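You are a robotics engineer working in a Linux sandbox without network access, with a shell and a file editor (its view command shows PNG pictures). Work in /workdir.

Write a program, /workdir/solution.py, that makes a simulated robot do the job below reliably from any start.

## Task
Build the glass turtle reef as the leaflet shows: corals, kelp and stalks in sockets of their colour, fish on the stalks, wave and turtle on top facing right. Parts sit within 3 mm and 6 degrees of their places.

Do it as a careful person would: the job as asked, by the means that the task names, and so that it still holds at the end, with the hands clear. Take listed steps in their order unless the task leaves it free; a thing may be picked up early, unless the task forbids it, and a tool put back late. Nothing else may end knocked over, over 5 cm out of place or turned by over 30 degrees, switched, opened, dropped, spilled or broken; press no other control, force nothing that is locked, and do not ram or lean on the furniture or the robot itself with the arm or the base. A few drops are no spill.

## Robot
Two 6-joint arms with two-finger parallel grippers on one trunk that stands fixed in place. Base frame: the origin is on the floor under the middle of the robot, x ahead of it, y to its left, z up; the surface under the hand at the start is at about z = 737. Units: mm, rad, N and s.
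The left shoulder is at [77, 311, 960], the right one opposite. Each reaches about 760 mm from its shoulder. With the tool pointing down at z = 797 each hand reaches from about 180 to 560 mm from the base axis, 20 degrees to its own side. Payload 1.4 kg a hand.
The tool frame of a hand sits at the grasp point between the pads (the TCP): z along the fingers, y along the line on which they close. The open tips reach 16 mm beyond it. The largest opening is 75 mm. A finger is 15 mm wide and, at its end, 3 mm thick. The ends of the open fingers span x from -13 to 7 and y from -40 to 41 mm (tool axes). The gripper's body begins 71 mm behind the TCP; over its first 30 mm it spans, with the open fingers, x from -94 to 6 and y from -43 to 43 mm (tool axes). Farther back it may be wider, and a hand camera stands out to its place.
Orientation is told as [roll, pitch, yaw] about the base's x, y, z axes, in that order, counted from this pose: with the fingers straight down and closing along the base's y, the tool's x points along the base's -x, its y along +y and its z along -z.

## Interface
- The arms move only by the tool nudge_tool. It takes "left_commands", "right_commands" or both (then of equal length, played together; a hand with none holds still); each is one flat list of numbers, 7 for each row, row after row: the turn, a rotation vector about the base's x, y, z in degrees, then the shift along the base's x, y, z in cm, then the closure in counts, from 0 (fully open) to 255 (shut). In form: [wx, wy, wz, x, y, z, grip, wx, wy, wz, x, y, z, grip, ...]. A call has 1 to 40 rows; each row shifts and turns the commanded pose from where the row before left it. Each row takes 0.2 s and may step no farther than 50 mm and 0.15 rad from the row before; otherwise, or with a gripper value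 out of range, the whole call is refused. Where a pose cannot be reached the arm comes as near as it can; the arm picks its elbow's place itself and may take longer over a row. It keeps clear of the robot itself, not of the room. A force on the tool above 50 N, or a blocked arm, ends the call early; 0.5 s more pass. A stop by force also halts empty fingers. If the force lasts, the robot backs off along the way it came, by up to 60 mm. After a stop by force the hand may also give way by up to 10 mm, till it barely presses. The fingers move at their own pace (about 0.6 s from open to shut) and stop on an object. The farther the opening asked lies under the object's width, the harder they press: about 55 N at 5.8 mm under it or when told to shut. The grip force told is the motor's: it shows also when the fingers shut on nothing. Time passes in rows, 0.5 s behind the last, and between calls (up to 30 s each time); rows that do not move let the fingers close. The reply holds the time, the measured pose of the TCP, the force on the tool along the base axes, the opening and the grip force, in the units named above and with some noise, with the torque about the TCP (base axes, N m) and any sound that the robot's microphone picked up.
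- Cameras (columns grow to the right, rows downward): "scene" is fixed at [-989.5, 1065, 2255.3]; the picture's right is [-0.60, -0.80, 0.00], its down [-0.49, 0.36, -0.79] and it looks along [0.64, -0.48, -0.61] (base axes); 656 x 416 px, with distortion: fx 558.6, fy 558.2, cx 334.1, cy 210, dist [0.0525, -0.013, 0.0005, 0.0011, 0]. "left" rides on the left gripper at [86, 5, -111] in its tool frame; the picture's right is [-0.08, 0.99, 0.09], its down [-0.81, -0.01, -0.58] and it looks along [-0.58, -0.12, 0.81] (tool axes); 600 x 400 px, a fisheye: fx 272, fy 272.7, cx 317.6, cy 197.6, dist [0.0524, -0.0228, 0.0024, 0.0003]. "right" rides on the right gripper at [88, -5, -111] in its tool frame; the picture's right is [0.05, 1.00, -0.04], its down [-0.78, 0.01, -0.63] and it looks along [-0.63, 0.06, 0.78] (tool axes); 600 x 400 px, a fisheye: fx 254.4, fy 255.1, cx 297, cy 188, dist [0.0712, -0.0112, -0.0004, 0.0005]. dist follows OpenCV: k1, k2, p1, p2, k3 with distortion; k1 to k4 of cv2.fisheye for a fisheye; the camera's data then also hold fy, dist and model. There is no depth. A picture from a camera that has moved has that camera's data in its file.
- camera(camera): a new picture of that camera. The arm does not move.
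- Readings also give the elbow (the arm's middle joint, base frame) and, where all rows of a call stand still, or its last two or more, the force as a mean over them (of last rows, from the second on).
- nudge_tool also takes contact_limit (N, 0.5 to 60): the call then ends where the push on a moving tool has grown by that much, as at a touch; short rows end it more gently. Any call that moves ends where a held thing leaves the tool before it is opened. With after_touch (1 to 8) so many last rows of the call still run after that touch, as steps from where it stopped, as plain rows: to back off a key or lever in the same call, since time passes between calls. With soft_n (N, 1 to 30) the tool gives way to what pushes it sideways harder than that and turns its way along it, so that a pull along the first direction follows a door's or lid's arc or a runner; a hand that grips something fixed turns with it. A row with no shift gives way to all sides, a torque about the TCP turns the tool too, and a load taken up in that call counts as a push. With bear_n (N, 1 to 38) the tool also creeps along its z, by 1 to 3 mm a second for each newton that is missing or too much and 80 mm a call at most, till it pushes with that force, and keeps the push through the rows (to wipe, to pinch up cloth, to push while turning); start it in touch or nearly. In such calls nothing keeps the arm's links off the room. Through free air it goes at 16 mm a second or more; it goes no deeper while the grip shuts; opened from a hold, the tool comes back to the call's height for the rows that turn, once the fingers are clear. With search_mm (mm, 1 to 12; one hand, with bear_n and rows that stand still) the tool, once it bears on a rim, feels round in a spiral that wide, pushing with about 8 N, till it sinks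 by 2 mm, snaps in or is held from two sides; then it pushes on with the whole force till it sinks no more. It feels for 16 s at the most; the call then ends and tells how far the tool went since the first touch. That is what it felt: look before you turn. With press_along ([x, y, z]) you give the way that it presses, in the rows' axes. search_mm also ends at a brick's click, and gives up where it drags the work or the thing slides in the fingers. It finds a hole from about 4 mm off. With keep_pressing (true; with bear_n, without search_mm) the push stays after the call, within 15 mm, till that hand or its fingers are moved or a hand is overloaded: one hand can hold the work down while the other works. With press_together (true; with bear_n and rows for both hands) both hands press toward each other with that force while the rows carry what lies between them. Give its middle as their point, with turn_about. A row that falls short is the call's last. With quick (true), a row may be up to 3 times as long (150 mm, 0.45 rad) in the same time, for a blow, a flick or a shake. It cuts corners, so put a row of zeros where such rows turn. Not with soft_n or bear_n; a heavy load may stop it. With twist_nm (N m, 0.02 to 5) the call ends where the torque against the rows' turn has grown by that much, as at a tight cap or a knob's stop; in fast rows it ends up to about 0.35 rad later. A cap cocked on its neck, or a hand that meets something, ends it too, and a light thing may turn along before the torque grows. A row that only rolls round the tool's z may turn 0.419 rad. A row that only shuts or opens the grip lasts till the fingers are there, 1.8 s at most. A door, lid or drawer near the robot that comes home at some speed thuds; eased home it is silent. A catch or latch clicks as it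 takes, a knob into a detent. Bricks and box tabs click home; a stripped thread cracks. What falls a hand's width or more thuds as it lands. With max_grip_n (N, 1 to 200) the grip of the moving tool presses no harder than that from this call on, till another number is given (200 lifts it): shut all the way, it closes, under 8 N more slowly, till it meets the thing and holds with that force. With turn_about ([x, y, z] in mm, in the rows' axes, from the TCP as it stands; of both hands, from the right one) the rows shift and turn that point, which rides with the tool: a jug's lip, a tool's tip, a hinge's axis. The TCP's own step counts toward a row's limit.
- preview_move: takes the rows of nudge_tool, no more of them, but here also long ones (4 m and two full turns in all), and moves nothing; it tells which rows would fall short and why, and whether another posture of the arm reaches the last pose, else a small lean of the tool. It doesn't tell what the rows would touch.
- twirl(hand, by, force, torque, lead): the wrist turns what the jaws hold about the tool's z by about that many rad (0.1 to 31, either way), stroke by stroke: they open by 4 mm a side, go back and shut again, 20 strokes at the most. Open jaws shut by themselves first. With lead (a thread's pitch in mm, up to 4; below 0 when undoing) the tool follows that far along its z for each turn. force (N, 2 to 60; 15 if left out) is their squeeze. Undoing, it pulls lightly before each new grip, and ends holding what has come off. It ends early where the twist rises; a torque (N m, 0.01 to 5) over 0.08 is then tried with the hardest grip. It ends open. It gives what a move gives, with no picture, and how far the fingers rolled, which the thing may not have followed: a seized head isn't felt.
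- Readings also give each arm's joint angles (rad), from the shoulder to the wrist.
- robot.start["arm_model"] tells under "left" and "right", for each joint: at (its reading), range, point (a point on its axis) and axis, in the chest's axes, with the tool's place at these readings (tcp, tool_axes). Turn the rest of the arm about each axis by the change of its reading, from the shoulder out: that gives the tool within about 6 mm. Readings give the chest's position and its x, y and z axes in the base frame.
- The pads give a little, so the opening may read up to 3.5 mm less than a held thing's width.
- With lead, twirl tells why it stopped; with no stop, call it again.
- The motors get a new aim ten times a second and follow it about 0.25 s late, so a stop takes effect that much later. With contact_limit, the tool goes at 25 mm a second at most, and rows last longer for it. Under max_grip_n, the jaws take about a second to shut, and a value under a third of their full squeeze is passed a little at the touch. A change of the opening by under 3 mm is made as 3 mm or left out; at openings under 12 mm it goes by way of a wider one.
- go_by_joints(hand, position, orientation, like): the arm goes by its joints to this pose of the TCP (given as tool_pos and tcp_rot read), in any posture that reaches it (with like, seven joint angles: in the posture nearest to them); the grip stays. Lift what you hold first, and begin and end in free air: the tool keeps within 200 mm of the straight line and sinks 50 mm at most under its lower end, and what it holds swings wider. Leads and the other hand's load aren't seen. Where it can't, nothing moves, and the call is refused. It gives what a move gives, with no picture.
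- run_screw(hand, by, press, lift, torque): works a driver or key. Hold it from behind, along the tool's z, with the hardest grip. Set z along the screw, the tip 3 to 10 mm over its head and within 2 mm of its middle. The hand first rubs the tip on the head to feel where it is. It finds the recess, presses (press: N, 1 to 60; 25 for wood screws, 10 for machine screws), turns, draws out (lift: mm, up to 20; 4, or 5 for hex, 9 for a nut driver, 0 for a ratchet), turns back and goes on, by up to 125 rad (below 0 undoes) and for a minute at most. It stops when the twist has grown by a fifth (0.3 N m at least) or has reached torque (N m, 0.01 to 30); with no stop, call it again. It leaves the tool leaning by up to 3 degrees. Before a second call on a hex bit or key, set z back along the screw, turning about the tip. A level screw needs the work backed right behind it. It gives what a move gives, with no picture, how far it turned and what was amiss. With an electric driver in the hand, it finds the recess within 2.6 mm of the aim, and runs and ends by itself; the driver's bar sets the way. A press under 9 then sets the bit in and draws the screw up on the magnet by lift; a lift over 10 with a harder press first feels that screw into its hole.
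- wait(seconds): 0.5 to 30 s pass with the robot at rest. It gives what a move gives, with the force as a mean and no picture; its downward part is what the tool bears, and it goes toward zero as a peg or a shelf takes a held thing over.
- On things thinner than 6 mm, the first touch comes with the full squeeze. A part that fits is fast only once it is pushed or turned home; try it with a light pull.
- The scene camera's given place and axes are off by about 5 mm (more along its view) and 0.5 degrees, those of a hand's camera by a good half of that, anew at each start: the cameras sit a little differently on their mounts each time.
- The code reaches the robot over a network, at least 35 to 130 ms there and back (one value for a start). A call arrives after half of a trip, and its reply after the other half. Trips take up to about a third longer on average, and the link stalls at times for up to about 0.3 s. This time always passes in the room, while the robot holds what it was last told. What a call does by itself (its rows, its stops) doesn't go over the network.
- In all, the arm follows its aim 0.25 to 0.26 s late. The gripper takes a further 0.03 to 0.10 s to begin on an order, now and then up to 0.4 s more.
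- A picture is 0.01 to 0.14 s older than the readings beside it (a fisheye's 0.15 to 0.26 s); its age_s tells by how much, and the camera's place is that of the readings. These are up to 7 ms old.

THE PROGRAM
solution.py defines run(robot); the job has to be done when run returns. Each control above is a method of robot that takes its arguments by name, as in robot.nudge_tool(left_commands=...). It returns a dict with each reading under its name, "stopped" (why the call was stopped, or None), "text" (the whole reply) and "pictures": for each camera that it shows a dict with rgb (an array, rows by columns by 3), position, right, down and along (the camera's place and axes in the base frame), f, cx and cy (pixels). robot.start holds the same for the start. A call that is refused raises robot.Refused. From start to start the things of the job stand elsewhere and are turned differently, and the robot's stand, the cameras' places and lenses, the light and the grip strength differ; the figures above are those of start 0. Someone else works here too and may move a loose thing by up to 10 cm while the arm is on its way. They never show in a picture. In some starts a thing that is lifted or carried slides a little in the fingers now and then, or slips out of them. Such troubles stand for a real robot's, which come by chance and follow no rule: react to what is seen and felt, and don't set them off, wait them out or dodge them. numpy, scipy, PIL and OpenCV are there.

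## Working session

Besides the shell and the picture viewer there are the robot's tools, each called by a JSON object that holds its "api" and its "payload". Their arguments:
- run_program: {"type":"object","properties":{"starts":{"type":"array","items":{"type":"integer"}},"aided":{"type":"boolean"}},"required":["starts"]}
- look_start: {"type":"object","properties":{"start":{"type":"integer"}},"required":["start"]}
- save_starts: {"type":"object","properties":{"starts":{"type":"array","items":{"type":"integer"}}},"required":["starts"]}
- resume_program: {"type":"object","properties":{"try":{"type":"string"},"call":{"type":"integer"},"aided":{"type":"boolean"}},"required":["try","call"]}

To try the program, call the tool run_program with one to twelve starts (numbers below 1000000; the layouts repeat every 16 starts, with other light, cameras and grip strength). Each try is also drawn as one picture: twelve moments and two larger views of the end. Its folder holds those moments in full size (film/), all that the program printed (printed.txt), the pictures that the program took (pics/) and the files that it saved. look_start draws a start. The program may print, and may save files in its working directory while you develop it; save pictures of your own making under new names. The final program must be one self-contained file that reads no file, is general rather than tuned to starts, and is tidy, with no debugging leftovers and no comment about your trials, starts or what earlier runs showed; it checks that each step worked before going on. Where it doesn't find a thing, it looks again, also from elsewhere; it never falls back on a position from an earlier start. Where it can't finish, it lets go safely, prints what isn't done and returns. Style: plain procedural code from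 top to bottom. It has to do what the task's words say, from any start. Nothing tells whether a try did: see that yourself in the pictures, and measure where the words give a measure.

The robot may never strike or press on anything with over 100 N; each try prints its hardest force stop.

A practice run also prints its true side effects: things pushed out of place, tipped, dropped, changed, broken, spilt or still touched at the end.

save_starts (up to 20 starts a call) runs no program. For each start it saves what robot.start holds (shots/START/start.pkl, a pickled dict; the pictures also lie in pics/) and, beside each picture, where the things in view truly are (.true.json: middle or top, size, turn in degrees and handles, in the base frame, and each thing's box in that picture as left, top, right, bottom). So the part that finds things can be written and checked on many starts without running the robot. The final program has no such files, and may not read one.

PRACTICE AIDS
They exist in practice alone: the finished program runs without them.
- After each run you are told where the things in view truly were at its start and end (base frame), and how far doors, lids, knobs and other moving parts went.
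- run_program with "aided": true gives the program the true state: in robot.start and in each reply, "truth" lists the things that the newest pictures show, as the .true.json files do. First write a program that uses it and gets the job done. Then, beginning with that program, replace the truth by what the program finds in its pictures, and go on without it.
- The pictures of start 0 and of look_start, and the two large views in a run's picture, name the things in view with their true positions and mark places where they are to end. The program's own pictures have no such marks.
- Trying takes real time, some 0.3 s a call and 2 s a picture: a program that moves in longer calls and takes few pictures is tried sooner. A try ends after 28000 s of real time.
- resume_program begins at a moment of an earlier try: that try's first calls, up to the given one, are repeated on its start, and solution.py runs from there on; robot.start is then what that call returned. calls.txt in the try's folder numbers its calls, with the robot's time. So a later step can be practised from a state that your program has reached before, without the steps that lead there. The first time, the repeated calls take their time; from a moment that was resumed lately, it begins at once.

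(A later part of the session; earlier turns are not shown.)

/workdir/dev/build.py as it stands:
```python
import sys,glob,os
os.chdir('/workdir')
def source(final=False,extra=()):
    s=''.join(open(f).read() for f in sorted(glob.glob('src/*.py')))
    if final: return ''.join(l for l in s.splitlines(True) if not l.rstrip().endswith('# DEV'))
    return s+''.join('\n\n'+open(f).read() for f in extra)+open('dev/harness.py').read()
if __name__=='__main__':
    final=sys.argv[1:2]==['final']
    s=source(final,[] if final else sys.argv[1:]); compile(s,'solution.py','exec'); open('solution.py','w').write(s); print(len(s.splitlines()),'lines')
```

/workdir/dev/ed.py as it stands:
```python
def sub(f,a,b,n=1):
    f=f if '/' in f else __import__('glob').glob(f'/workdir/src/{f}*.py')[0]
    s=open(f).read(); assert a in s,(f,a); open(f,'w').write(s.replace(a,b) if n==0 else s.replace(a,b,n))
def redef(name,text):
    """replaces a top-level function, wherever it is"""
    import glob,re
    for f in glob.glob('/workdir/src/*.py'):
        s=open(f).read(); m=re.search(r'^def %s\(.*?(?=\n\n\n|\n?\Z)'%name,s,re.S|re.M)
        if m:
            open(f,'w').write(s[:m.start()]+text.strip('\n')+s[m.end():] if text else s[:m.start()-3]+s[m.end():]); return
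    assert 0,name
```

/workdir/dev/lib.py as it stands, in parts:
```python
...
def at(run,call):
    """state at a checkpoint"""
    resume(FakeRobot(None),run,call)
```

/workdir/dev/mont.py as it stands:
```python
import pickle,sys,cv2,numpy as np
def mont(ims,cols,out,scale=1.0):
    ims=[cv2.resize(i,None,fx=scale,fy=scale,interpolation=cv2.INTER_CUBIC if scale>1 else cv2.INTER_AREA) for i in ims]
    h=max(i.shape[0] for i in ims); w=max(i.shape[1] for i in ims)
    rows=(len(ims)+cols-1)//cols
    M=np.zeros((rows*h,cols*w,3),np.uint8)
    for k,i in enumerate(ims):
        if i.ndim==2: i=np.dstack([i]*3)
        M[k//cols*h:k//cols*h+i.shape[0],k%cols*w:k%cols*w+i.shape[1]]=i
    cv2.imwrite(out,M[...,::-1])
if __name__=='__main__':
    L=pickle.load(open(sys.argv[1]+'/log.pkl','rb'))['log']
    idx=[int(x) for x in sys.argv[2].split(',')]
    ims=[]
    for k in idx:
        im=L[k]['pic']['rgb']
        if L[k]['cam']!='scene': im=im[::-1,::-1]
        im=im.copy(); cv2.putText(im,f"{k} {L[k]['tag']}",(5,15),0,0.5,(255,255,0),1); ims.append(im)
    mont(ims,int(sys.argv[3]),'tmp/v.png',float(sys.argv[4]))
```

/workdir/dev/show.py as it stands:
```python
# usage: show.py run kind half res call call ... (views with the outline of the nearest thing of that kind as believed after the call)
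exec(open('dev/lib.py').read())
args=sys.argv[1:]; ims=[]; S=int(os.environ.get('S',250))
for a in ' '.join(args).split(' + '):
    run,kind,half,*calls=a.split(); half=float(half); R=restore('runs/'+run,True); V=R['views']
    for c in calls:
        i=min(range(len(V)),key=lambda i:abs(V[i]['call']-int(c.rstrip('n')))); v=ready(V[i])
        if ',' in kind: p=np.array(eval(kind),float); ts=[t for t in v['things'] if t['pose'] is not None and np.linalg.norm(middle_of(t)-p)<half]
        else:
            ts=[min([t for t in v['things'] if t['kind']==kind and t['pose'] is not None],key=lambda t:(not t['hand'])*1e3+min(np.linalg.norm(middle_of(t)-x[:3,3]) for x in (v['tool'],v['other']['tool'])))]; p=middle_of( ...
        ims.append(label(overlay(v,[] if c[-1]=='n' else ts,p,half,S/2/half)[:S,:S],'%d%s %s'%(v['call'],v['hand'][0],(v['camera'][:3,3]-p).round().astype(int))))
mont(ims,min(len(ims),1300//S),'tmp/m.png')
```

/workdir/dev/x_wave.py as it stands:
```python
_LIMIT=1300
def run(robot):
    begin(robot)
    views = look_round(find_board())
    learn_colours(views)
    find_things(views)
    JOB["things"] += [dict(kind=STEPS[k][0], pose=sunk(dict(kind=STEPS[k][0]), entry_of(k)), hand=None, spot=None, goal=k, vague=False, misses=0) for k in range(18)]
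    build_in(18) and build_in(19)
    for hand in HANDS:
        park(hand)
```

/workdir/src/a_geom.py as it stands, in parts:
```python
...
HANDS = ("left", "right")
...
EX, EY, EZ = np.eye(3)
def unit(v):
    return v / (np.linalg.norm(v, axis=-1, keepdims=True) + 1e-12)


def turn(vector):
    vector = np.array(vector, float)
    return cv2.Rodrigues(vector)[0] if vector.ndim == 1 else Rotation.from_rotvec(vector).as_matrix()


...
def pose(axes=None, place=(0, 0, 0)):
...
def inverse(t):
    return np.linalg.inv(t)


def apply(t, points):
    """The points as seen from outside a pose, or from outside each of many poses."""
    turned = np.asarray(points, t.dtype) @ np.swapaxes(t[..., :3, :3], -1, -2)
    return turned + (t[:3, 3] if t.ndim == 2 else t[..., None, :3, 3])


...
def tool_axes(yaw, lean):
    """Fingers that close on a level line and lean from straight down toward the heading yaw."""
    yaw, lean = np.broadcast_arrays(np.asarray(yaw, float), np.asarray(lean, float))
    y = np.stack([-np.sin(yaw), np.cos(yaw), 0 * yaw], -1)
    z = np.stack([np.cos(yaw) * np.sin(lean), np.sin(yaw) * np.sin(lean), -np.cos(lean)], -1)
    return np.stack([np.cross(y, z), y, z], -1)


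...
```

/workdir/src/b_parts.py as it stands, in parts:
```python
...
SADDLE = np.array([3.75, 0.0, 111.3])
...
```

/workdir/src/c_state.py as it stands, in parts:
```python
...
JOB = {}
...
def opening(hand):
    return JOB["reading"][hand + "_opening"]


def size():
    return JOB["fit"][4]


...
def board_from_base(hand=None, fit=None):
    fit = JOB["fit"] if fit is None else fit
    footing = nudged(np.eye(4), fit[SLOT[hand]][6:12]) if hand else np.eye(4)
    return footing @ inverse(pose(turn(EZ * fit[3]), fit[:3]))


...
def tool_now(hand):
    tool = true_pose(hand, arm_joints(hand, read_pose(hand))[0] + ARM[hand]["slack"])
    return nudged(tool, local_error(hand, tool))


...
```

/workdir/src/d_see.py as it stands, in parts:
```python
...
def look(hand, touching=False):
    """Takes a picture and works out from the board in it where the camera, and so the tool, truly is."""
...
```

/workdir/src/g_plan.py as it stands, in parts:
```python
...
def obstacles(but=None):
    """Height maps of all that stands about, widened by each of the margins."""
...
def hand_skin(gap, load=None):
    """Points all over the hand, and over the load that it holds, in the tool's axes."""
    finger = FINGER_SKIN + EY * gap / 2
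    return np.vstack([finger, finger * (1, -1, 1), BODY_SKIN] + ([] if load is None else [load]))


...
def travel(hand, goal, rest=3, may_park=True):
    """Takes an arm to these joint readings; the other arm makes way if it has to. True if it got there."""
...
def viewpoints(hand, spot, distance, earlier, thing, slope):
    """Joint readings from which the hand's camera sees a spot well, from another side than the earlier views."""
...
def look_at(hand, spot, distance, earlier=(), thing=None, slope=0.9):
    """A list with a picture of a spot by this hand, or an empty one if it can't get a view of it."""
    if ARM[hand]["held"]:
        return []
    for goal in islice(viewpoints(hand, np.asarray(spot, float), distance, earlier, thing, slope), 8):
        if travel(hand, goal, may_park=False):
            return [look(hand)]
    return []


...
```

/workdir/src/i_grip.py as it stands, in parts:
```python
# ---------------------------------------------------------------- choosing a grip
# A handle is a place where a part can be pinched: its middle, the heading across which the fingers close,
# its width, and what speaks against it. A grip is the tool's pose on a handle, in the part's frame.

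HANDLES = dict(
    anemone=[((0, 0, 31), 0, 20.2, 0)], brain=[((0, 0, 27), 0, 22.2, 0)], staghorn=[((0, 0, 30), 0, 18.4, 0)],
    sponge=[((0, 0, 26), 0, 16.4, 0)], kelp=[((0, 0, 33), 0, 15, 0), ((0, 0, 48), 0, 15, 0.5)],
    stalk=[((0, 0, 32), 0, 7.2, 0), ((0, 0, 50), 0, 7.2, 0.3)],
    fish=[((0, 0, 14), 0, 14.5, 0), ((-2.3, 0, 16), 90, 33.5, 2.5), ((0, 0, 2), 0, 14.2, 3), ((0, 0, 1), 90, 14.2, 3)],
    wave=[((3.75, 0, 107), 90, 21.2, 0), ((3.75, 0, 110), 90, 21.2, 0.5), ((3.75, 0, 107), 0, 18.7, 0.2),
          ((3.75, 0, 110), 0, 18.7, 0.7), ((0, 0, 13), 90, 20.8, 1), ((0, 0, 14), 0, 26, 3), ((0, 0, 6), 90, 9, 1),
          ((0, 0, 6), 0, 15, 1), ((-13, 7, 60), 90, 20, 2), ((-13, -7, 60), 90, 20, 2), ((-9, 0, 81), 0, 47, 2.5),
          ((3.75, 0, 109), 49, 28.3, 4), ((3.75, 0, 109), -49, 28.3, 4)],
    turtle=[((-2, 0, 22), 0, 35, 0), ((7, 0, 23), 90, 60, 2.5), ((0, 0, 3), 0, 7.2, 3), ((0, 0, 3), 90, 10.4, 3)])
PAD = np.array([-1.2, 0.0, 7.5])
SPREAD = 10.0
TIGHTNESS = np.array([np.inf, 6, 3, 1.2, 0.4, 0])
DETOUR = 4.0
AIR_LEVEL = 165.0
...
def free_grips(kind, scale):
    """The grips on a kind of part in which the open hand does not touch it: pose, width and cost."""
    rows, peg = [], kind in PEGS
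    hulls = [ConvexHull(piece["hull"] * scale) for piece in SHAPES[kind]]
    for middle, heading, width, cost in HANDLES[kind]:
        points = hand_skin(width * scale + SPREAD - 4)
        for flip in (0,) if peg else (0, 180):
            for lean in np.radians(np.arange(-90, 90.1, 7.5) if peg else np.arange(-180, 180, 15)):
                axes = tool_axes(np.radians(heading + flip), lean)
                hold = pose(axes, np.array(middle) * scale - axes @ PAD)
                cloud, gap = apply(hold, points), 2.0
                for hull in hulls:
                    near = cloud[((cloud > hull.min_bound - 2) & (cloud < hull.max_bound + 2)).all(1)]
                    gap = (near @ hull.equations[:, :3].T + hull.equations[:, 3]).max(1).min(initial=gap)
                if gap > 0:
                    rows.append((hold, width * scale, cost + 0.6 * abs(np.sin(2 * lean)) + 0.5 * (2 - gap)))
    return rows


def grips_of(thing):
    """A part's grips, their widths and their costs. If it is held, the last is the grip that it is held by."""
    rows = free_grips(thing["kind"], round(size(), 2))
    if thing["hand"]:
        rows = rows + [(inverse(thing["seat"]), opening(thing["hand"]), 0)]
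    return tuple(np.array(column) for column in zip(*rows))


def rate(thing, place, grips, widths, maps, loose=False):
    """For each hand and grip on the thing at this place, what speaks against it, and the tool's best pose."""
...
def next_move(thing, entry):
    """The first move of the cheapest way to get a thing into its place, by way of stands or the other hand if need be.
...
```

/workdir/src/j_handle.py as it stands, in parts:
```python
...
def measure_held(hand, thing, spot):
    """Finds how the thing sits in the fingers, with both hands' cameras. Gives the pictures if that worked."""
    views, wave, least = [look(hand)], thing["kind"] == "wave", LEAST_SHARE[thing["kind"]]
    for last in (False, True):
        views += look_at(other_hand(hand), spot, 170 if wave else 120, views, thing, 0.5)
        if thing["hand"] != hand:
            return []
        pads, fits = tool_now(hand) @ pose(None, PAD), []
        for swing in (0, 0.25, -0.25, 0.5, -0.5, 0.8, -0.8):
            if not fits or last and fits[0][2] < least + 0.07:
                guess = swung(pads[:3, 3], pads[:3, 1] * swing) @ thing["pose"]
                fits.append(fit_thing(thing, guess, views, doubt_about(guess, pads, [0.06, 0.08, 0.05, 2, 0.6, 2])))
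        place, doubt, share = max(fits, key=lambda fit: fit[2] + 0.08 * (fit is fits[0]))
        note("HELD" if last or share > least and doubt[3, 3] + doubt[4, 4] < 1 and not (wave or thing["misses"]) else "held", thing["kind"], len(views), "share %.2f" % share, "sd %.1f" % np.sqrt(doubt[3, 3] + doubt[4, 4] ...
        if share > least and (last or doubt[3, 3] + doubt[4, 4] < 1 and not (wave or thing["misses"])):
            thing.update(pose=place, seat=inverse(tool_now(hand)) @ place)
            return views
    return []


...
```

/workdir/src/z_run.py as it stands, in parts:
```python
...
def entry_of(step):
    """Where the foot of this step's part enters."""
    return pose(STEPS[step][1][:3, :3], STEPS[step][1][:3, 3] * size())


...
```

```bash
cd /workdir; cat > tmp/e1.py <<'EOF'
exec(open('dev/ed.py').read())
s=open('src/i_grip.py').read(); a=s.index('    wave=[(('); b=s.index('    turtle=[((')
sub('i_',s[a:b],'''    wave=[((3.75, 0, 107), 90, 21.2, 0), ((3.75, 0, 110), 90, 21.2, 0.5), ((3.75, 0, 107), 0, 18.7, 0.2),
          ((3.75, 0, 110), 0, 18.7, 0.7), ((3.75, 0, 109), 49, 28.3, 5), ((3.75, 0, 109), -49, 28.3, 5),
          ((0, 0, 16), 90, 22.8, 1), ((0, 0, 13), 90, 22.8, 2.5), ((0, 0, 16), 0, 26, 3), ((0, 0, 14), 0, 26, 3.5),
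          ((0, 0, 6), 90, 9, 1), ((0, 0, 6), 0, 15, 1),
          ((-13, 7, 60), 90, 20, 2), ((-13, -7, 60), 90, 20, 2), ((-9, 0, 81), 0, 47, 2.5)],
''')
sub('j_','''        pads, fits = tool_now(hand) @ pose(None, PAD), []
''','''        pads, fits, slide = tool_now(hand) @ pose(None, PAD), [], np.clip(abs(opening(hand) - thing["width"]), 2, 8)
''')
sub('j_','[0.06, 0.08, 0.05, 2, 0.6, 2]','[0.06, 0.08, 0.05, slide, 0.6, slide]')
sub('j_','thing.update(pose=place, seat=inverse(tool_now(hand)) @ place)','thing.update(pose=place, seat=inverse(tool_now(hand)) @ place, width=opening(hand))')
EOF
python3 tmp/e1.py; python3 dev/build.py dev/x_wave.py
```

```text
2112 lines
```

{"api": "run_program", "payload": {"starts": [100,102,125,141,157]}}

```text
start 100: the program ran to its end; ended at 275 s after 127 calls; force stops 0; side effects: none; picture: runs/023_start100/film.png
truly, at the start (base frame, mm): brain coral middle [530.0, 383.0, 772.0], turned -80.0 degrees; anemone middle [443.0, 476.0, 774.0], turned -80.0 degrees; tube sponge middle [591.0, 38.0, 776.0], turned -80.0 degrees; fish stalk middle [540.0, -78.0, 783.0], turned -80.0 degrees; staghorn coral middle [383.0, 412.0, 777.0], turned -80.0 degrees; kelp frond middle [374.0, 464.0, 788.0], turned -80.0 degrees; tube sponge middle [462.0, 371.0, 776.0], turned -80.0 degrees; fish stalk middle [522.0, 27.0, 783.0], turned -80.0 degrees; staghorn coral middle [471.0, -90.0, 777.0], turned -80.0 degrees; kelp frond middle [397.0, 366.0, 792.0], turned -75.0 degrees; tube sponge middle [531.0, -26.0, 776.0], turned -80.0 degrees; fish stalk middle [453.0, 15.0, 783.0], turned -80.0 degrees; staghorn coral middle [609.0, -66.0, 777.0], turned -80.0 degrees; anemone middle [512.0, 488.0, 774.0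], turned -80.0 degrees; brain coral middle [452.0, 424.0, 772.0], turned -80.0 degrees; little fish middle [303.0, 438.0, 768.0], turned -80.0 degrees
truly, at the end (base frame, mm): brain coral middle [530.0, 383.0, 772.0], turned -80.0 degrees; anemone middle [443.0, 476.0, 774.0], turned -80.0 degrees; tube sponge middle [591.0, 38.0, 776.0], turned -80.0 degrees; fish stalk middle [540.0, -78.0, 783.0], turned -80.0 degrees; staghorn coral middle [383.0, 412.0, 777.0], turned -80.0 degrees; kelp frond middle [374.0, 464.0, 788.0], turned -80.0 degrees; tube sponge middle [462.0, 371.0, 776.0], turned -80.0 degrees; fish stalk middle [522.0, 27.0, 783.0], turned -80.0 degrees; staghorn coral middle [471.0, -90.0, 777.0], turned -80.0 degrees; kelp frond middle [393.0, 360.0, 788.0], turned -77.0 degrees; tube sponge middle [531.0, -26.0, 776.0], turned -80.0 degrees; fish stalk middle [453.0, 15.0, 783.0], turned -80.0 degrees; staghorn coral middle [609.0, -66.0, 777.0], turned -80.0 degrees; anemone middle [512.0, 488.0, 774.0], turned -80.0 degrees; brain coral middle [452.0, 424.0, 772.0], turned -80.0 degrees; little fish middle [303.0, 438.0, 768.0], turned -80.0 degrees

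start 102: the program ran to its end; ended at 337 s after 162 calls; force stops 0; side effects: none; picture: runs/023_start102/film.png
truly, at the start (base frame, mm): brain coral middle [523.0, 110.0, 769.0], turned 65.0 degrees; anemone middle [459.0, 122.0, 771.0], turned -122.0 degrees; tube sponge middle [377.0, 37.0, 773.0], turned -145.0 degrees; fish stalk middle [364.0, -390.0, 779.0], turned 23.0 degrees; staghorn coral middle [300.0, -379.0, 774.0], turned -80.0 degrees; kelp frond middle [395.0, 134.0, 784.0], turned 79.0 degrees; tube sponge middle [441.0, 25.0, 773.0], turned 169.0 degrees; fish stalk middle [394.0, -277.0, 776.0], turned 101.0 degrees; staghorn coral middle [445.0, -306.0, 774.0], turned 148.0 degrees; kelp frond middle [386.0, 86.0, 784.0], turned 63.0 degrees; tube sponge middle [373.0, -343.0, 773.0], turned 146.0 degrees; fish stalk middle [318.0, -282.0, 779.0], turned -46.0 degrees; staghorn coral middle [505.0, 14.0, 774.0], turned -119.0 degrees; anemone middle [427.0, -402.0, 771.0], turned 0.0 degrees; brain coral middle [450.0, 74.0, 769.0], turned -94.0 degrees; little fish middle [324.0, 135.0, 765.0], turned -101.0 degrees
truly, at the end (base frame, mm): brain coral middle [523.0, 110.0, 769.0], turned 65.0 degrees; anemone middle [459.0, 122.0, 771.0], turned -122.0 degrees; tube sponge middle [377.0, 37.0, 773.0], turned -145.0 degrees; fish stalk middle [364.0, -390.0, 779.0], turned 23.0 degrees; staghorn coral middle [300.0, -379.0, 774.0], turned -80.0 degrees; kelp frond middle [395.0, 134.0, 784.0], turned 79.0 degrees; tube sponge middle [441.0, 25.0, 773.0], turned 169.0 degrees; fish stalk middle [394.0, -277.0, 776.0], turned 101.0 degrees; staghorn coral middle [445.0, -306.0, 774.0], turned 148.0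 degrees; kelp frond middle [386.0, 86.0, 784.0], turned 63.0 degrees; tube sponge middle [373.0, -343.0, 773.0], turned 146.0 degrees; fish stalk middle [318.0, -282.0, 779.0], turned -46.0 degrees; staghorn coral middle [505.0, 14.0, 774.0], turned -119.0 degrees; anemone middle [427.0, -402.0, 771.0], turned 0.0 degrees; brain coral middle [450.0, 74.0, 769.0], turned -94.0 degrees; little fish middle [324.0, 135.0, 765.0], turned -101.0 degrees

start 125: the program ran to its end; ended at 510 s after 282 calls; force stops 0; side effects: none; picture: runs/023_start125/film.png
truly, at the start (base frame, mm): brain coral middle [365.0, -241.0, 786.0], turned 16.0 degrees; anemone middle [461.0, 211.0, 788.0], turned -102.0 degrees; tube sponge middle [326.0, 199.0, 790.0], turned -4.0 degrees; fish stalk middle [432.0, -235.0, 796.0], turned 166.0 degrees; staghorn coral middle [452.0, 314.0, 791.0], turned 12.0 degrees; kelp frond middle [394.0, 205.0, 802.0], turned -112.0 degrees; tube sponge middle [317.0, 302.0, 790.0], turned -28.0 degrees; fish stalk middle [423.0, -132.0, 796.0], turned 137.0 degrees; staghorn coral middle [384.0, 308.0, 791.0], turned -119.0 degrees; kelp frond middle [491.0, -127.0, 802.0], turned 5.0 degrees; tube sponge middle [428.0, -184.0, 790.0], turned -70.0 degrees; fish stalk middle [332.0, -132.0, 794.0], turned 82.0 degrees; staghorn coral middle [500.0, -229.0, 791.0], turned 108.0 degrees; anemone middle [389.0, 256.0, 788.0], turned 138.0 degrees; brain coral middle [321.0, 251.0, 786.0], turned -156.0 degrees; little fish middle [246.0, 283.0, 782.0], turned -85.0 degrees
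truly, at the end (base frame, mm): brain coral middle [365.0, -241.0, 786.0], turned 16.0 degrees; anemone middle [461.0, 211.0, 788.0], turned -102.0 degrees; tube sponge middle [326.0, 199.0, 790.0], turned -4.0 degrees; fish stalk middle [432.0, -235.0, 796.0], turned 166.0 degrees; staghorn coral middle [452.0, 314.0, 791.0], turned 12.0 degrees; kelp frond middle [394.0, 205.0, 802.0], turned -112.0 degrees; tube sponge middle [317.0, 302.0, 790.0], turned -28.0 degrees; fish stalk middle [423.0, -132.0, 796.0], turned 137.0 degrees; staghorn coral middle [384.0, 308.0, 791.0], turned -119.0 degrees; kelp frond middle [491.0, -127.0, 802.0], turned 5.0 degrees; tube sponge middle [428.0, -184.0, 790.0], turned -70.0 degrees; fish stalk middle [332.0, -132.0, 794.0], turned 82.0 degrees; staghorn coral middle [500.0, -229.0, 791.0], turned 108.0 degrees; anemone middle [389.0, 256.0, 788.0], turned 138.0 degrees; brain coral middle [321.0, 251.0, 786.0], turned -156.0 degrees; little fish middle [246.0, 283.0, 782.0], turned -85.0 degrees

start 141: the program ran to its end; ended at 490 s after 281 calls; force stops 0; side effects: none; picture: runs/023_start141/film.png
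truly, at the start (base frame, mm): brain coral middle [365.0, -241.0, 786.0], turned 16.0 degrees; anemone middle [461.0, 211.0, 788.0], turned -102.0 degrees; tube sponge middle [326.0, 199.0, 790.0], turned -4.0 degrees; fish stalk middle [432.0, -235.0, 796.0], turned 166.0 degrees; staghorn coral middle [452.0, 314.0, 791.0], turned 12.0 degrees; kelp frond middle [394.0, 205.0, 802.0], turned -112.0 degrees; tube sponge middle [317.0, 302.0, 790.0], turned -28.0 degrees; fish stalk middle [423.0, -132.0, 796.0], turned 137.0 degrees; staghorn coral middle [384.0, 308.0, 791.0], turned -119.0 degrees; kelp frond middle [491.0, -127.0, 802.0], turned 5.0 degrees; tube sponge middle [428.0, -184.0, 790.0], turned -70.0 degrees; fish stalk middle [332.0, -132.0, 794.0], turned 82.0 degrees; staghorn coral middle [500.0, -229.0, 791.0], turned 108.0 degrees; anemone middle [389.0, 256.0, 788.0], turned 138.0 degrees; brain coral middle [321.0, 251.0, 786.0], turned -156.0 degrees; little fish middle [246.0, 283.0, 782.0], turned -85.0 degrees
truly, at the end (base frame, mm): brain coral middle [365.0, -241.0, 786.0], turned 16.0 degrees; anemone middle [461.0, 211.0, 788.0], turned -102.0 degrees; tube sponge middle [326.0, 199.0, 790.0], turned -4.0 degrees; fish stalk middle [432.0, -235.0, 796.0], turned 166.0 degrees; staghorn coral middle [452.0, 314.0, 791.0], turned 12.0 degrees; kelp frond middle [394.0, 205.0, 802.0], turned -112.0 degrees; tube sponge middle [317.0, 302.0, 790.0], turned -28.0 degrees; fish stalk middle [423.0, -132.0, 796.0], turned 137.0 degrees; staghorn coral middle [384.0, 308.0, 791.0], turned -119.0 degrees; kelp frond middle [491.0, -127.0, 802.0], turned 5.0 degrees; tube sponge middle [428.0, -184.0, 790.0], turned -70.0 degrees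; fish stalk middle [332.0, -132.0, 794.0], turned 82.0 degrees; staghorn coral middle [500.0, -229.0, 791.0], turned 108.0 degrees; anemone middle [389.0, 256.0, 788.0], turned 138.0 degrees; brain coral middle [321.0, 251.0, 786.0], turned -156.0 degrees; little fish middle [246.0, 283.0, 782.0], turned -85.0 degrees

start 157: the program ran to its end; ended at 506 s after 279 calls; force stops 0; side effects: none; picture: runs/023_start157/film.png
truly, at the start (base frame, mm): brain coral middle [365.0, -241.0, 786.0], turned 16.0 degrees; anemone middle [461.0, 211.0, 788.0], turned -102.0 degrees; tube sponge middle [326.0, 199.0, 790.0], turned -4.0 degrees; fish stalk middle [432.0, -235.0, 796.0], turned 166.0 degrees; staghorn coral middle [452.0, 314.0, 791.0], turned 12.0 degrees; kelp frond middle [394.0, 205.0, 802.0], turned -112.0 degrees; tube sponge middle [317.0, 302.0, 790.0], turned -28.0 degrees; fish stalk middle [423.0, -132.0, 796.0], turned 137.0 degrees; staghorn coral middle [384.0, 308.0, 791.0], turned -119.0 degrees; kelp frond middle [491.0, -127.0, 802.0], turned 5.0 degrees; tube sponge middle [428.0, -184.0, 790.0], turned -70.0 degrees; fish stalk middle [332.0, -132.0, 794.0], turned 82.0 degrees; staghorn coral middle [500.0, -229.0, 791.0], turned 108.0 degrees; anemone middle [389.0, 256.0, 788.0], turned 138.0 degrees; brain coral middle [321.0, 251.0, 786.0], turned -156.0 degrees; little fish middle [246.0, 283.0, 782.0], turned -85.0 degrees
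truly, at the end (base frame, mm): brain coral middle [365.0, -241.0, 786.0], turned 16.0 degrees; anemone middle [461.0, 211.0, 788.0], turned -102.0 degrees; tube sponge middle [326.0, 199.0, 790.0], turned -4.0 degrees; fish stalk middle [432.0, -235.0, 796.0], turned 166.0 degrees; staghorn coral middle [452.0, 314.0, 791.0], turned 12.0 degrees; kelp frond middle [394.0, 205.0, 802.0], turned -112.0 degrees; tube sponge middle [317.0, 302.0, 790.0], turned -28.0 degrees; fish stalk middle [423.0, -132.0, 796.0], turned 137.0 degrees; staghorn coral middle [384.0, 308.0, 791.0], turned -119.0 degrees; kelp frond middle [491.0, -127.0, 802.0], turned 5.0 degrees; tube sponge middle [428.0, -184.0, 790.0], turned -70.0 degrees; fish stalk middle [332.0, -132.0, 794.0], turned 82.0 degrees; staghorn coral middle [500.0, -229.0, 791.0], turned 108.0 degrees; anemone middle [389.0, 256.0, 788.0], turned 138.0 degrees; brain coral middle [321.0, 251.0, 786.0], turned -156.0 degrees; little fish middle [246.0, 283.0, 782.0], turned -85.0 degrees
```

```bash
cd /workdir; dev/st runs/023_*; for s in 125 141 157; do dev/ev runs/023_start$s | cut -c1-190 | head -7; done; cat > tmp/t.py <<'EOF'
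exec(open('dev/lib.py').read())
import time
for run in ('023_start125','023_start141','023_start157'):
    at(run,sorted(int(os.path.basename(f)[:-4]) for f in glob.glob('runs/%s/ck/*'%run))[3])
    w=[t for t in JOB['things'] if t['kind']=='wave'][0]
    g,wd,own=grips_of(w); maps=obstacles(w)
    c,T=rate(w,w['pose'],g,wd,maps,True); print(run,apply(inverse(board_from_base())@w['pose'],SADDLE*size()),w['pose'][:3,0],JOB['fit'][:5])
    for h,k in np.argwhere(np.isfinite(c)):
        print(HANDS[h],k,'%.1f'%(c[h,k]+own[k]),apply(g[k],PAD),wd[k].round(),'z',T[h,k][:3,2],'y',T[h,k][:3,1])
EOF
OMP_NUM_THREADS=1 python3 tmp/t.py;  S=300 python3 dev/show.py 023_start125 wave 100 43 46 49 52 + 023_start141 wave 100 43 46 49 52 + 023_start157 wave 100 43 46 49 52
```

```text
023_start100 18wave@0:SSST(r)x13H1 .  real 331 s cpu 70 s
023_start102 18wave@0:SSSTH1T(r)x10H1 19turt@116:TrrH1  real 444 s cpu 81 s
023_start125 18wave@0:(X)x4S(SI)x7r(SI)x7Ss(IS)x10=FAIL  real 477 s cpu 109 s
023_start141 18wave@0:(X)x4S(SI)x24S=FAIL  real 516 s cpu 108 s
023_start157 18wave@0:(X)x4S(SI)x24S=FAIL  real 517 s cpu 111 s
== runs/023_start125
[51] search wave [-215.95 64.55 16.04] share 0.55 [-209.2 115.5 2.2] up [-0.22 -0.96 0.17] x [0.98 -0.21 0.05]
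[51] search stalk [-90.91 -158.3 45.83] share 0.81 [-89.9 -160.74 0.48] up [-0.01 0.02 1.] x [-0.77 0.64 -0.02]
[51] PLAN 18 wave inf [-209.2 115.5 2.2] None
[61] CONFIRM wave 3 share 0.66 [-1.56 0.91 1.2 -2. -0.79 -3.05]
[61] search wave [-217.85 67.6 17.48] share 0.44 [-205.12 116.75 -10.83] up [-0.24 -0.9 0.36] x [0.97 -0.25 0.04]
[61] PLAN 18 wave inf [-211.2 114.71 -0.85] None
== runs/023_start141
[48] search wave [-220.1 66.4 16.17] share 0.62 [-217.55 113.24 -0.21] up [-0.11 -0.97 0.2] x [0.99 -0.1 0.07]
[48] search stalk [-91.18 -158.79 42.96] share 0.90 [-90.32 -160.24 0.63] up [-0.01 0. 1.] x [-1. -0.02 -0.01]
[48] PLAN 18 wave inf [-217.55 113.24 -0.21] None
[57] CONFIRM wave 3 share 0.64 [-0.13 0.88 0.39 -0.78 -0.66 -0.43]
[57] search wave [-219.65 62.5 16.19] share 0.52 [-218.4 112.53 -0.77] up [-0.1 -0.97 0.21] x [0.99 -0.09 0.05]
[57] PLAN 18 wave inf [-218.33 112.58 -0.64] None
== runs/023_start157
[49] search wave [-219.8 58.25 17.29] share 0.68 [-220.85 113.45 -0.28] up [-0.07 -0.98 0.2] x [0.99 -0.05 0.1]
[49] search stalk [-90.88 -158.9 47.12] share 0.88 [-90.46 -160.64 0.29] up [-0.01 0.01 1.] x [1. 0.01 0.01]
[49] PLAN 18 wave inf [-220.85 113.45 -0.28] None
[58] CONFIRM wave 3 share 0.56 [-0.46 2.82 0.4 -0.98 -0.77 -0.55]
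[58] search wave [-225.25 63. 19.13] share 0.52 [-221.84 112.74 -0.73] up [-0.05 -0.98 0.21] x [1. -0.04 0.05]
[58] PLAN 18 wave inf [-221.83 112.68 -0.82] None
023_start125 [166.09  24.72 782.24] [ 0.98 -0.2   0.06] [395.85  40.84 759.93   0.09   1.02]
023_start141 [170.27  21.43 780.75] [ 0.99 -0.1   0.07] [396.86  41.13 758.04   0.09   1.03]
023_start157 [173.82  21.26 783.15] [ 1.   -0.03  0.07] [396.94  40.5  759.6    0.09   1.03]Traceback (most recent call last):
  File "/workdir/dev/show.py", line 10, in <module>
    ts=[min([t for t in v['things'] if t['kind']==kind and t['pose'] is not None],key=lambda t:(not t['hand'])*1e3+min(np.linalg.norm(middle_of(t)-x[:3,3]) for x in (v['tool'],v['other']['tool'])))]; p=middle_of(ts[0])
        ~~~^^^^^^^^^^^^^^^^^^^^^^^^^^^^^^^^^^^^^^^^^^^^^^^^^^^^^^^^^^^^^^^^^^^^^^^^^^^^^^^^^^^^^^^^^^^^^^^^^^^^^^^^^^^^^^^^^^^^^^^^^^^^^^^^^^^^^^^^^^^^^^^^^^^^^^^^^^^^^^^^^^^^^^^^^^^^^^^^^^^^^^^^^^
ValueError: min() iterable argument is empty
```

View /workdir/tmp/m.png

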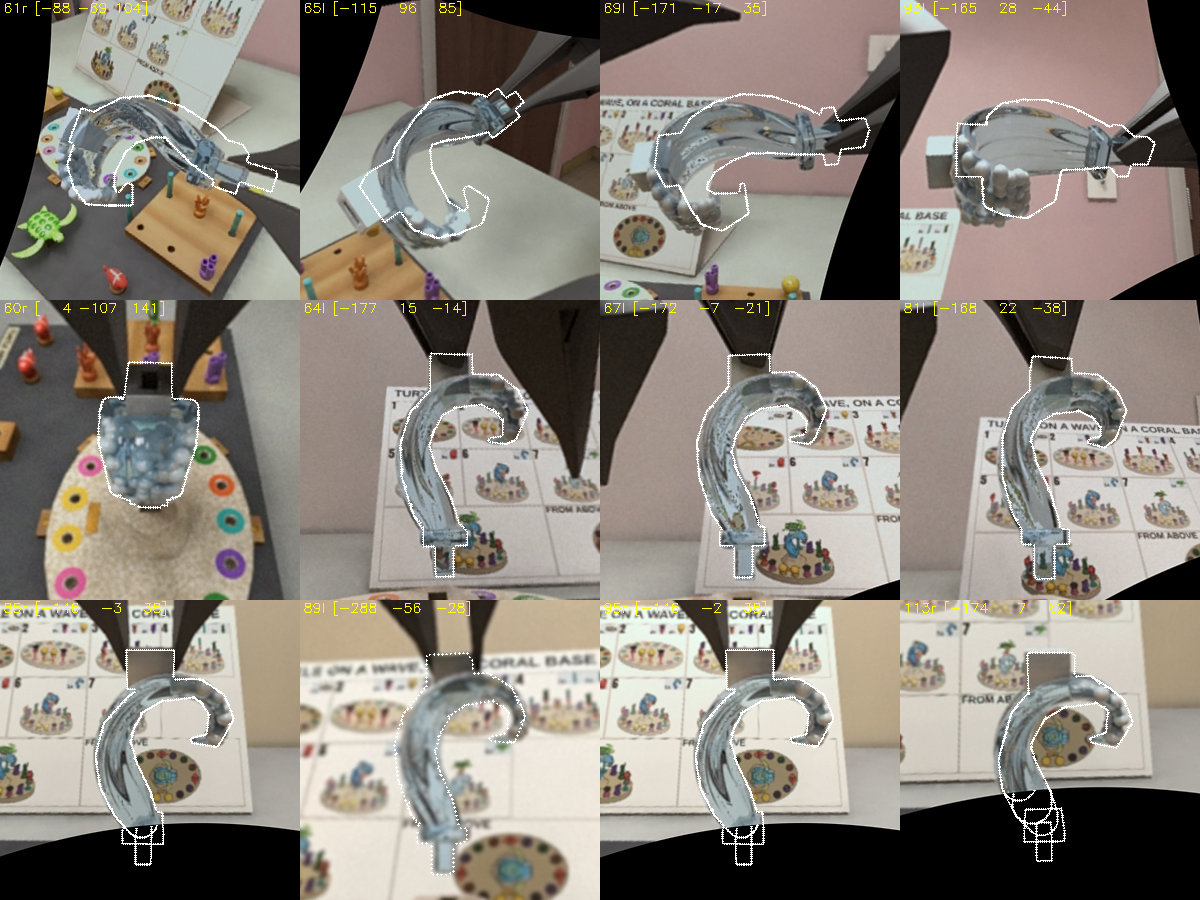

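```bash
cd /workdir; sed -i 's/^        if .,. in kind: p=np.array/        if "," not in kind and not any(t["kind"]==kind and t["pose"] is not None for t in v["things"]): continue\n&/' dev/show.py; head -24 runs/023_start141/notes.txt | cut -c1-330; grep -B2 -A22 "TAKE wave" runs/023_start100/notes.txt | cut -c1-160 | tail -24
```

```text
[1]  move left 1 at [-229.34  311.29  119.21] lag [17.4  0.2 29.1] 0.1 F [-0.8, 0.1, -1.7] gap 19.5 0.0  {'left hand out of reach, approached as far as the arm can': "row 1 (row 1: the arm would meet the robot's body; short by 34.0 mm and 0.0 rad)"}
[2]  move left 1 at [-229.34  311.29  119.21] lag [18.  0. 14.] 0.0 F [-1.4, -0.9, -1.5] gap 19.5 0.2  {'left hand out of reach, approached as far as the arm can': "row 1 (row 1: the arm would meet the robot's body; short by 23.0 mm and 0.0 rad)"}
[3]  move left 1 at [-212.07  311.45  123.61] lag [ 0.7 -0.5  0.6] 0.4 F [-1.1, -0.1, -0.8] gap 19.5 0.0  
[4]  move left 1 at [-192.61  311.62  153.82] lag [-0.9 -0.5  0.4] 0.5 F [-0.3, -0.2, -0.9] gap 19.5 0.2  
[5]  move left 1 at [-174.83  312.74  184.7 ] lag [-0.8 -1.7 -0.5] 0.5 F [-0.9, 1.0, -0.2] gap 19.5 0.1  
[6]  move left 1 at [-157.01  312.72  215.08] lag [-0.7 -1.7 -0.9] 0.4 F [-1.4, -0.4, -1.3] gap 19.5 0.1  
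[7]  move left 1 at [-139.48  312.81  244.74] lag [-0.3 -1.6 -0.6] 0.4 F [-1.1, 0.0, -1.0] gap 19.5 0.0  
[8]  move left 1 at [-121.71  312.91  273.97] lag [-0.1 -1.5  0.1] 0.6 F [-1.2, 0.2, -1.1] gap 19.5 0.0  
[9]  move left 9 at [-74.99 202.32 252.11] lag [-0.62 -0.65  0.39] 0.4 F [-1.7, 0.8, -0.9] gap 19.5 0.0  
[10]  move right 1 at [-229.84 -314.6   118.61] lag [18.  0. 30.] 0.0 F [-0.6, 0.8, -0.2] gap 19.5 0.1  {'right hand out of reach, approached as far as the arm can': "row 1 (row 1: the arm would meet the robot's body; short by 35.0 mm and 0.0 rad)"}
[11]  move right 1 at [-229.54 -314.7   118.62] lag [17.7  0.2 14. ] 0.3 F [-0.9, 0.3, -0.8] gap 19.5 0.2  {'right hand out of reach, approached as far as the arm can': "row 1 (row 1: the arm would meet the robot's body; short by 22.0 mm and 0.0 rad)"}
[12]  move right 1 at [-212.68 -314.29  122.82] lag [ 1.1 -0.4  0.8] 0.3 F [-1.9, -0.9, -1.2] gap 19.5 0.1  
[13]  move right 1 at [-192.9  -314.21  154.8 ] lag [-0.8 -0.4 -1.2] 0.6 F [-0.4, -1.0, -1.7] gap 19.5 0.0  
[14]  move right 1 at [-175.22 -314.6   184.3 ] lag [-0.6  0.  -0.7] 0.6 F [-1.2, 0.6, -0.6] gap 19.5 0.1  
[15]  move right 1 at [-156.43 -314.44  214.08] lag [-1.5 -0.6 -0.5] 0.5 F [-1.1, -0.4, -0.1] gap 19.5 0.1  
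[16]  move right 1 at [-140.18 -314.08  243.85] lag [ 0.2 -1.1 -0.3] 0.5 F [-0.6, -0.7, -1.0] gap 19.5 0.0  
[17]  move right 1 at [-121.11 -313.98  273.98] lag [-0.9 -0.6 -0.5] 0.5 F [-0.7, -0.1, -1.2] gap 19.5 0.1  
[18]  move right 9 at [ -74.35 -201.37  252.81] lag [-1.22 -0.45 -0.31] 0.6 F [-1.3, -0.8, -0.6] gap 19.5 0.0  
[19] look left 581/637 S [  3.25   0.9   -8.07  81.08 -40.26 -16.55] 
[20] look right 584/657 S [ 0.71  1.11  0.22  7.01  8.93 -2.79] 
[21] route right 0 1.5 15 [5 5] [60. 60.]
[22]  move right 15 at [-181.54 -509.51  304.39] lag [-1.14 -0.41 -0.57] 0.3 F [0.6, -1.1, 1.3] gap 19.5 0.2  
[23] route left 0 0.4 4 [5 5] [60. 60.]
[24]  move left 7 at [-32.78 196.2  165.06] lag [ 1.09 -0.88  1.03] 0.3 F [1.6, -0.5, -0.6] gap 59.5 0.0  
[52]  move left 3 at [-124.63  165.23   34.42] lag [1.34 0.12 0.4 ] 0.4 F [-0.9, 0.2, 0.0] gap 29.4 9.6  
[52] TAKE wave left gap 29.4 of 30.0 lean 47 [  3.97  -0.   115.54]
[53]  move left 3 at [-124.99  165.08   34.3 ] lag [1.64 0.62 0.6 ] 0.3 F [0.1, 1.1, 0.6] gap 29.0 35.7  
[54]  move left 9 at [-128.03  166.39   63.57] lag [ 5.04 -0.48  3.2 ] 1.1 F [-0.3, 0.1, -3.2] gap 29.0 35.7  
[54] PLAN 18 wave 0.0 [-26.67  99.23  56.69] [None, None, True, array([ 5.29,  0.  , 26.01])]
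[61] route left 16 8.8 38 [0 5] [60. 60.]
[62]  move left 40 at [  0.12  -5.87 172.23] lag [2.86 0.17 3.69] 1.2 F [0.7, -1.2, -1.2] gap 29.0 35.4  
[63]  move left 1 at [  0.12  -5.87 172.23] lag [2.86 0.17 3.69] 1.2 F [0.7, -0.3, -2.1] gap 29.0 35.7  
[64] look left 222/339  [ 0.06  0.13 -0.28  0.23  0.   -0.22] 
[64] route right 89 inf None [5 5] [60.   42.72]
[64] route right 89 inf None [5 5] [60.   35.68]
[64] route right 89 inf None [5 5] [60.   45.55]
[64] route right 89 inf None [5 5] [60.  48.7]
[64] route right 89 inf None [5 5] [60.   49.42]
[65] route right 0 3.6 36 [5 5] [60.   35.05]
[66]  move right 39 at [  28.84 -164.65  109.27] lag [-0.33  1.04 -2.35] 0.4 F [0.5, 0.2, 1.0] gap 34.6 0.1  
[67] look right 121/181  [-0.16  0.02 -0.27 -0.26 -1.13  0.25] 
[67] held wave 2 share 0.74 sd 0.4 [-0.8  -0.62 -0.02  1.6  -0.87 -0.28]
[67] route right 89 inf None [5 5] [35.25 38.32]
[67] route right 89 inf None [5 5] [35.25 35.22]
[67] route right 89 inf None [5 5] [35.25 43.24]
[67] route right 89 inf None [5 5] [35.25 42.15]
[67] route right 89 inf None [5 5] [35.25 48.78]
[67] route right 89 inf None [5 5] [35.25 57.57]
```

```bash
cd /workdir; cat > tmp/e1.py <<'EOF'
exec(open('dev/ed.py').read())
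s=open('src/i_grip.py').read(); a=s.index('HANDLES = dict('); b=s.index('PAD = ')
sub('i_',s[a:b],'''HANDLES = dict(
    anemone=[((0, 0, 31), EY, 20.2, 0)], brain=[((0, 0, 27), EY, 22.2, 0)], staghorn=[((0, 0, 30), EY, 18.4, 0)],
    sponge=[((0, 0, 26), EY, 16.4, 0)], kelp=[((0, 0, 33), EY, 15, 0), ((0, 0, 48), EY, 15, 0.5)],
    stalk=[((0, 0, 32), EY, 7.2, 0), ((0, 0, 50), EY, 7.2, 0.3)],
    fish=[((0, 0, 14), EY, 14.5, 0), ((-2.3, 0, 16), EX, 33.5, 2.5), ((0, 0, 2), EY, 14.2, 3), ((0, 0, 1), EX, 14.2, 3)],
    wave=[((3.75, 0, 107), EX, 21.2, 0), ((3.75, 0, 110), EX, 21.2, 0.5), ((3.75, 0, 107), EY, 18.7, 0.2),
          ((3.75, 0, 110), EY, 18.7, 0.7), ((0, 0, 16), EX, 22.8, 1), ((0, 0, 13), EX, 22.8, 2.5),
          ((0, 0, 16), EY, 26, 3), ((0, 0, 14), EY, 26, 3.5), ((0, 0, 6), EX, 9, 1), ((0, 0, 6), EY, 15, 1),
          ((-9, 0, 81), EY, 47, 2.5)]
    + [handle for side in (-1, 1) for handle in (
        ((-13, 7 * side, 60), EX, 20, 2), ((3.75, 0, 109), (0.75 * side, 0.66, 0), 28, 4),
        ((37, 8 * side, 78), EX, 10, 8), ((30, 3 * side, 82), EZ, 31, 8))],
    turtle=[((-2, 0, 22), EY, 35, 0), ((7, 0, 23), EX, 60, 2.5), ((0, 0, 3), EY, 7.2, 3), ((0, 0, 3), EX, 10.4, 3)])
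''')
sub('i_','its middle, the heading across which the fingers close,','its middle, the line on which the fingers close,')
sub('i_','''    for middle, heading, width, cost in HANDLES[kind]:
        points = hand_skin(width * scale + SPREAD - 4)
        for flip in (0,) if peg else (0, 180):
''','''    for middle, across, width, cost in HANDLES[kind]:
        points, frame = hand_skin(width * scale + SPREAD - 4), turn(unit(np.cross(EY, across)) * np.arccos(across[1]))
        for flip in (0,) if peg else (0, np.pi):
''')
sub('i_','axes = tool_axes(np.radians(heading + flip), lean)','axes = frame @ tool_axes(flip, lean)')
sub('g_','''    for goal in islice(viewpoints(hand, np.asarray(spot, float), distance, earlier, thing, slope), 8):
        if travel(hand, goal, may_park=False):
            return [look(hand)]
''','''    barred = []
    for goal in islice(viewpoints(hand, np.asarray(spot, float), distance, earlier, thing, slope), 40):
        if len(barred) < 8 and all(abs(goal - other)[:5].max() > 0.4 for other in barred):
            if travel(hand, goal, may_park=False):
                return [look(hand)]
            barred.append(goal)
''')
EOF
python3 tmp/e1.py; cat >> tmp/t.py <<'EOF'
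    t=time.time(); m=next_move(w,entry_of(18)); print(m[0],m[1] and (m[1]['hand'],m[1]['width']),time.time()-t)
EOF
OMP_NUM_THREADS=1 python3 tmp/t.py; S=320 python3 dev/show.py 023_start125 wave 70 55 58 61 64 + 023_start141 wave 70 51 54 57 60
```

```text
023_start125 [166.09  24.72 782.24] [ 0.98 -0.2   0.06] [395.85  40.84 759.93   0.09   1.02]
left 288 8.7 [30.6  -3.06 83.64] 32.0 z [ 0.01 -0.21 -0.98] y [ 0.21  0.96 -0.2 ]
left 299 15.1 [30.6  -3.06 83.64] 32.0 z [-0.48 -0.08 -0.87] y [ 0.21  0.96 -0.2 ]
left 300 9.0 [30.6  -3.06 83.64] 32.0 z [-0.24 -0.15 -0.96] y [ 0.21  0.96 -0.2 ]
left 340 8.6 [30.6   3.06 83.64] 32.0 z [ 0.01 -0.21 -0.98] y [ 0.21  0.96 -0.2 ]
left 351 9.5 [30.6   3.06 83.64] 32.0 z [-0.48 -0.08 -0.87] y [ 0.21  0.96 -0.2 ]
left 352 9.0 [30.6   3.06 83.64] 32.0 z [-0.24 -0.15 -0.96] y [ 0.21  0.96 -0.2 ]
right 288 8.7 [30.6  -3.06 83.64] 32.0 z [ 0.01 -0.21 -0.98] y [ 0.21  0.96 -0.2 ]
right 299 18.5 [30.6  -3.06 83.64] 32.0 z [-0.48 -0.08 -0.87] y [ 0.21  0.96 -0.2 ]
right 300 9.0 [30.6  -3.06 83.64] 32.0 z [-0.24 -0.15 -0.96] y [ 0.21  0.96 -0.2 ]
right 340 8.6 [30.6   3.06 83.64] 32.0 z [ 0.01 -0.21 -0.98] y [ 0.21  0.96 -0.2 ]
right 352 9.1 [30.6   3.06 83.64] 32.0 z [-0.24 -0.15 -0.96] y [ 0.21  0.96 -0.2 ]
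15.20134706481971 ('right', 31.62) 2.5070884227752686
023_start141 [170.27  21.43 780.75] [ 0.99 -0.1   0.07] [396.86  41.13 758.04   0.09   1.03]
left 289 8.7 [30.9  -3.09 84.46] 32.0 z [ 0.05 -0.22 -0.97] y [ 0.11  0.97 -0.21]
left 300 9.5 [30.9  -3.09 84.46] 32.0 z [-0.46 -0.14 -0.88] y [ 0.11  0.97 -0.21]
left 301 9.0 [30.9  -3.09 84.46] 32.0 z [-0.21 -0.19 -0.96] y [ 0.11  0.97 -0.21]
left 341 8.6 [30.9   3.09 84.46] 32.0 z [ 0.05 -0.22 -0.97] y [ 0.11  0.97 -0.21]
left 352 9.1 [30.9   3.09 84.46] 32.0 z [-0.46 -0.14 -0.88] y [ 0.11  0.97 -0.21]
left 353 9.0 [30.9   3.09 84.46] 32.0 z [-0.21 -0.19 -0.96] y [ 0.11  0.97 -0.21]
right 289 8.7 [30.9  -3.09 84.46] 32.0 z [ 0.05 -0.22 -0.97] y [ 0.11  0.97 -0.21]
right 301 9.3 [30.9  -3.09 84.46] 32.0 z [-0.21 -0.19 -0.96] y [ 0.11  0.97 -0.21]
right 341 8.6 [30.9   3.09 84.46] 32.0 z [ 0.05 -0.22 -0.97] y [ 0.11  0.97 -0.21]
right 353 9.5 [30.9   3.09 84.46] 32.0 z [-0.21 -0.19 -0.96] y [ 0.11  0.97 -0.21]
15.130372095721436 ('right', 31.93) 2.477264642715454
023_start157 [173.82  21.26 783.15] [ 1.   -0.03  0.07] [396.94  40.5  759.6    0.09   1.03]
left 289 8.7 [30.9  -3.09 84.46] 32.0 z [ 0.07 -0.23 -0.97] y [ 0.05  0.97 -0.22]
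left 300 9.5 [30.9  -3.09 84.46] 32.0 z [-0.44 -0.18 -0.88] y [ 0.05  0.97 -0.22]
left 301 9.0 [30.9  -3.09 84.46] 32.0 z [-0.19 -0.21 -0.96] y [ 0.05  0.97 -0.22]
left 341 8.6 [30.9   3.09 84.46] 32.0 z [ 0.07 -0.23 -0.97] y [ 0.05  0.97 -0.22]
left 352 9.1 [30.9   3.09 84.46] 32.0 z [-0.44 -0.18 -0.88] y [ 0.05  0.97 -0.22]
left 353 9.0 [30.9   3.09 84.46] 32.0 z [-0.19 -0.21 -0.96] y [ 0.05  0.97 -0.22]
right 289 8.7 [30.9  -3.09 84.46] 32.0 z [ 0.07 -0.23 -0.97] y [ 0.05  0.97 -0.22]
right 301 9.8 [30.9  -3.09 84.46] 32.0 z [-0.19 -0.21 -0.96] y [ 0.05  0.97 -0.22]
right 341 8.6 [30.9   3.09 84.46] 32.0 z [ 0.07 -0.23 -0.97] y [ 0.05  0.97 -0.22]
right 353 10.2 [30.9   3.09 84.46] 32.0 z [-0.19 -0.21 -0.96] y [ 0.05  0.97 -0.22]
15.142677150933592 ('right', 31.93) 2.295135021209717
```

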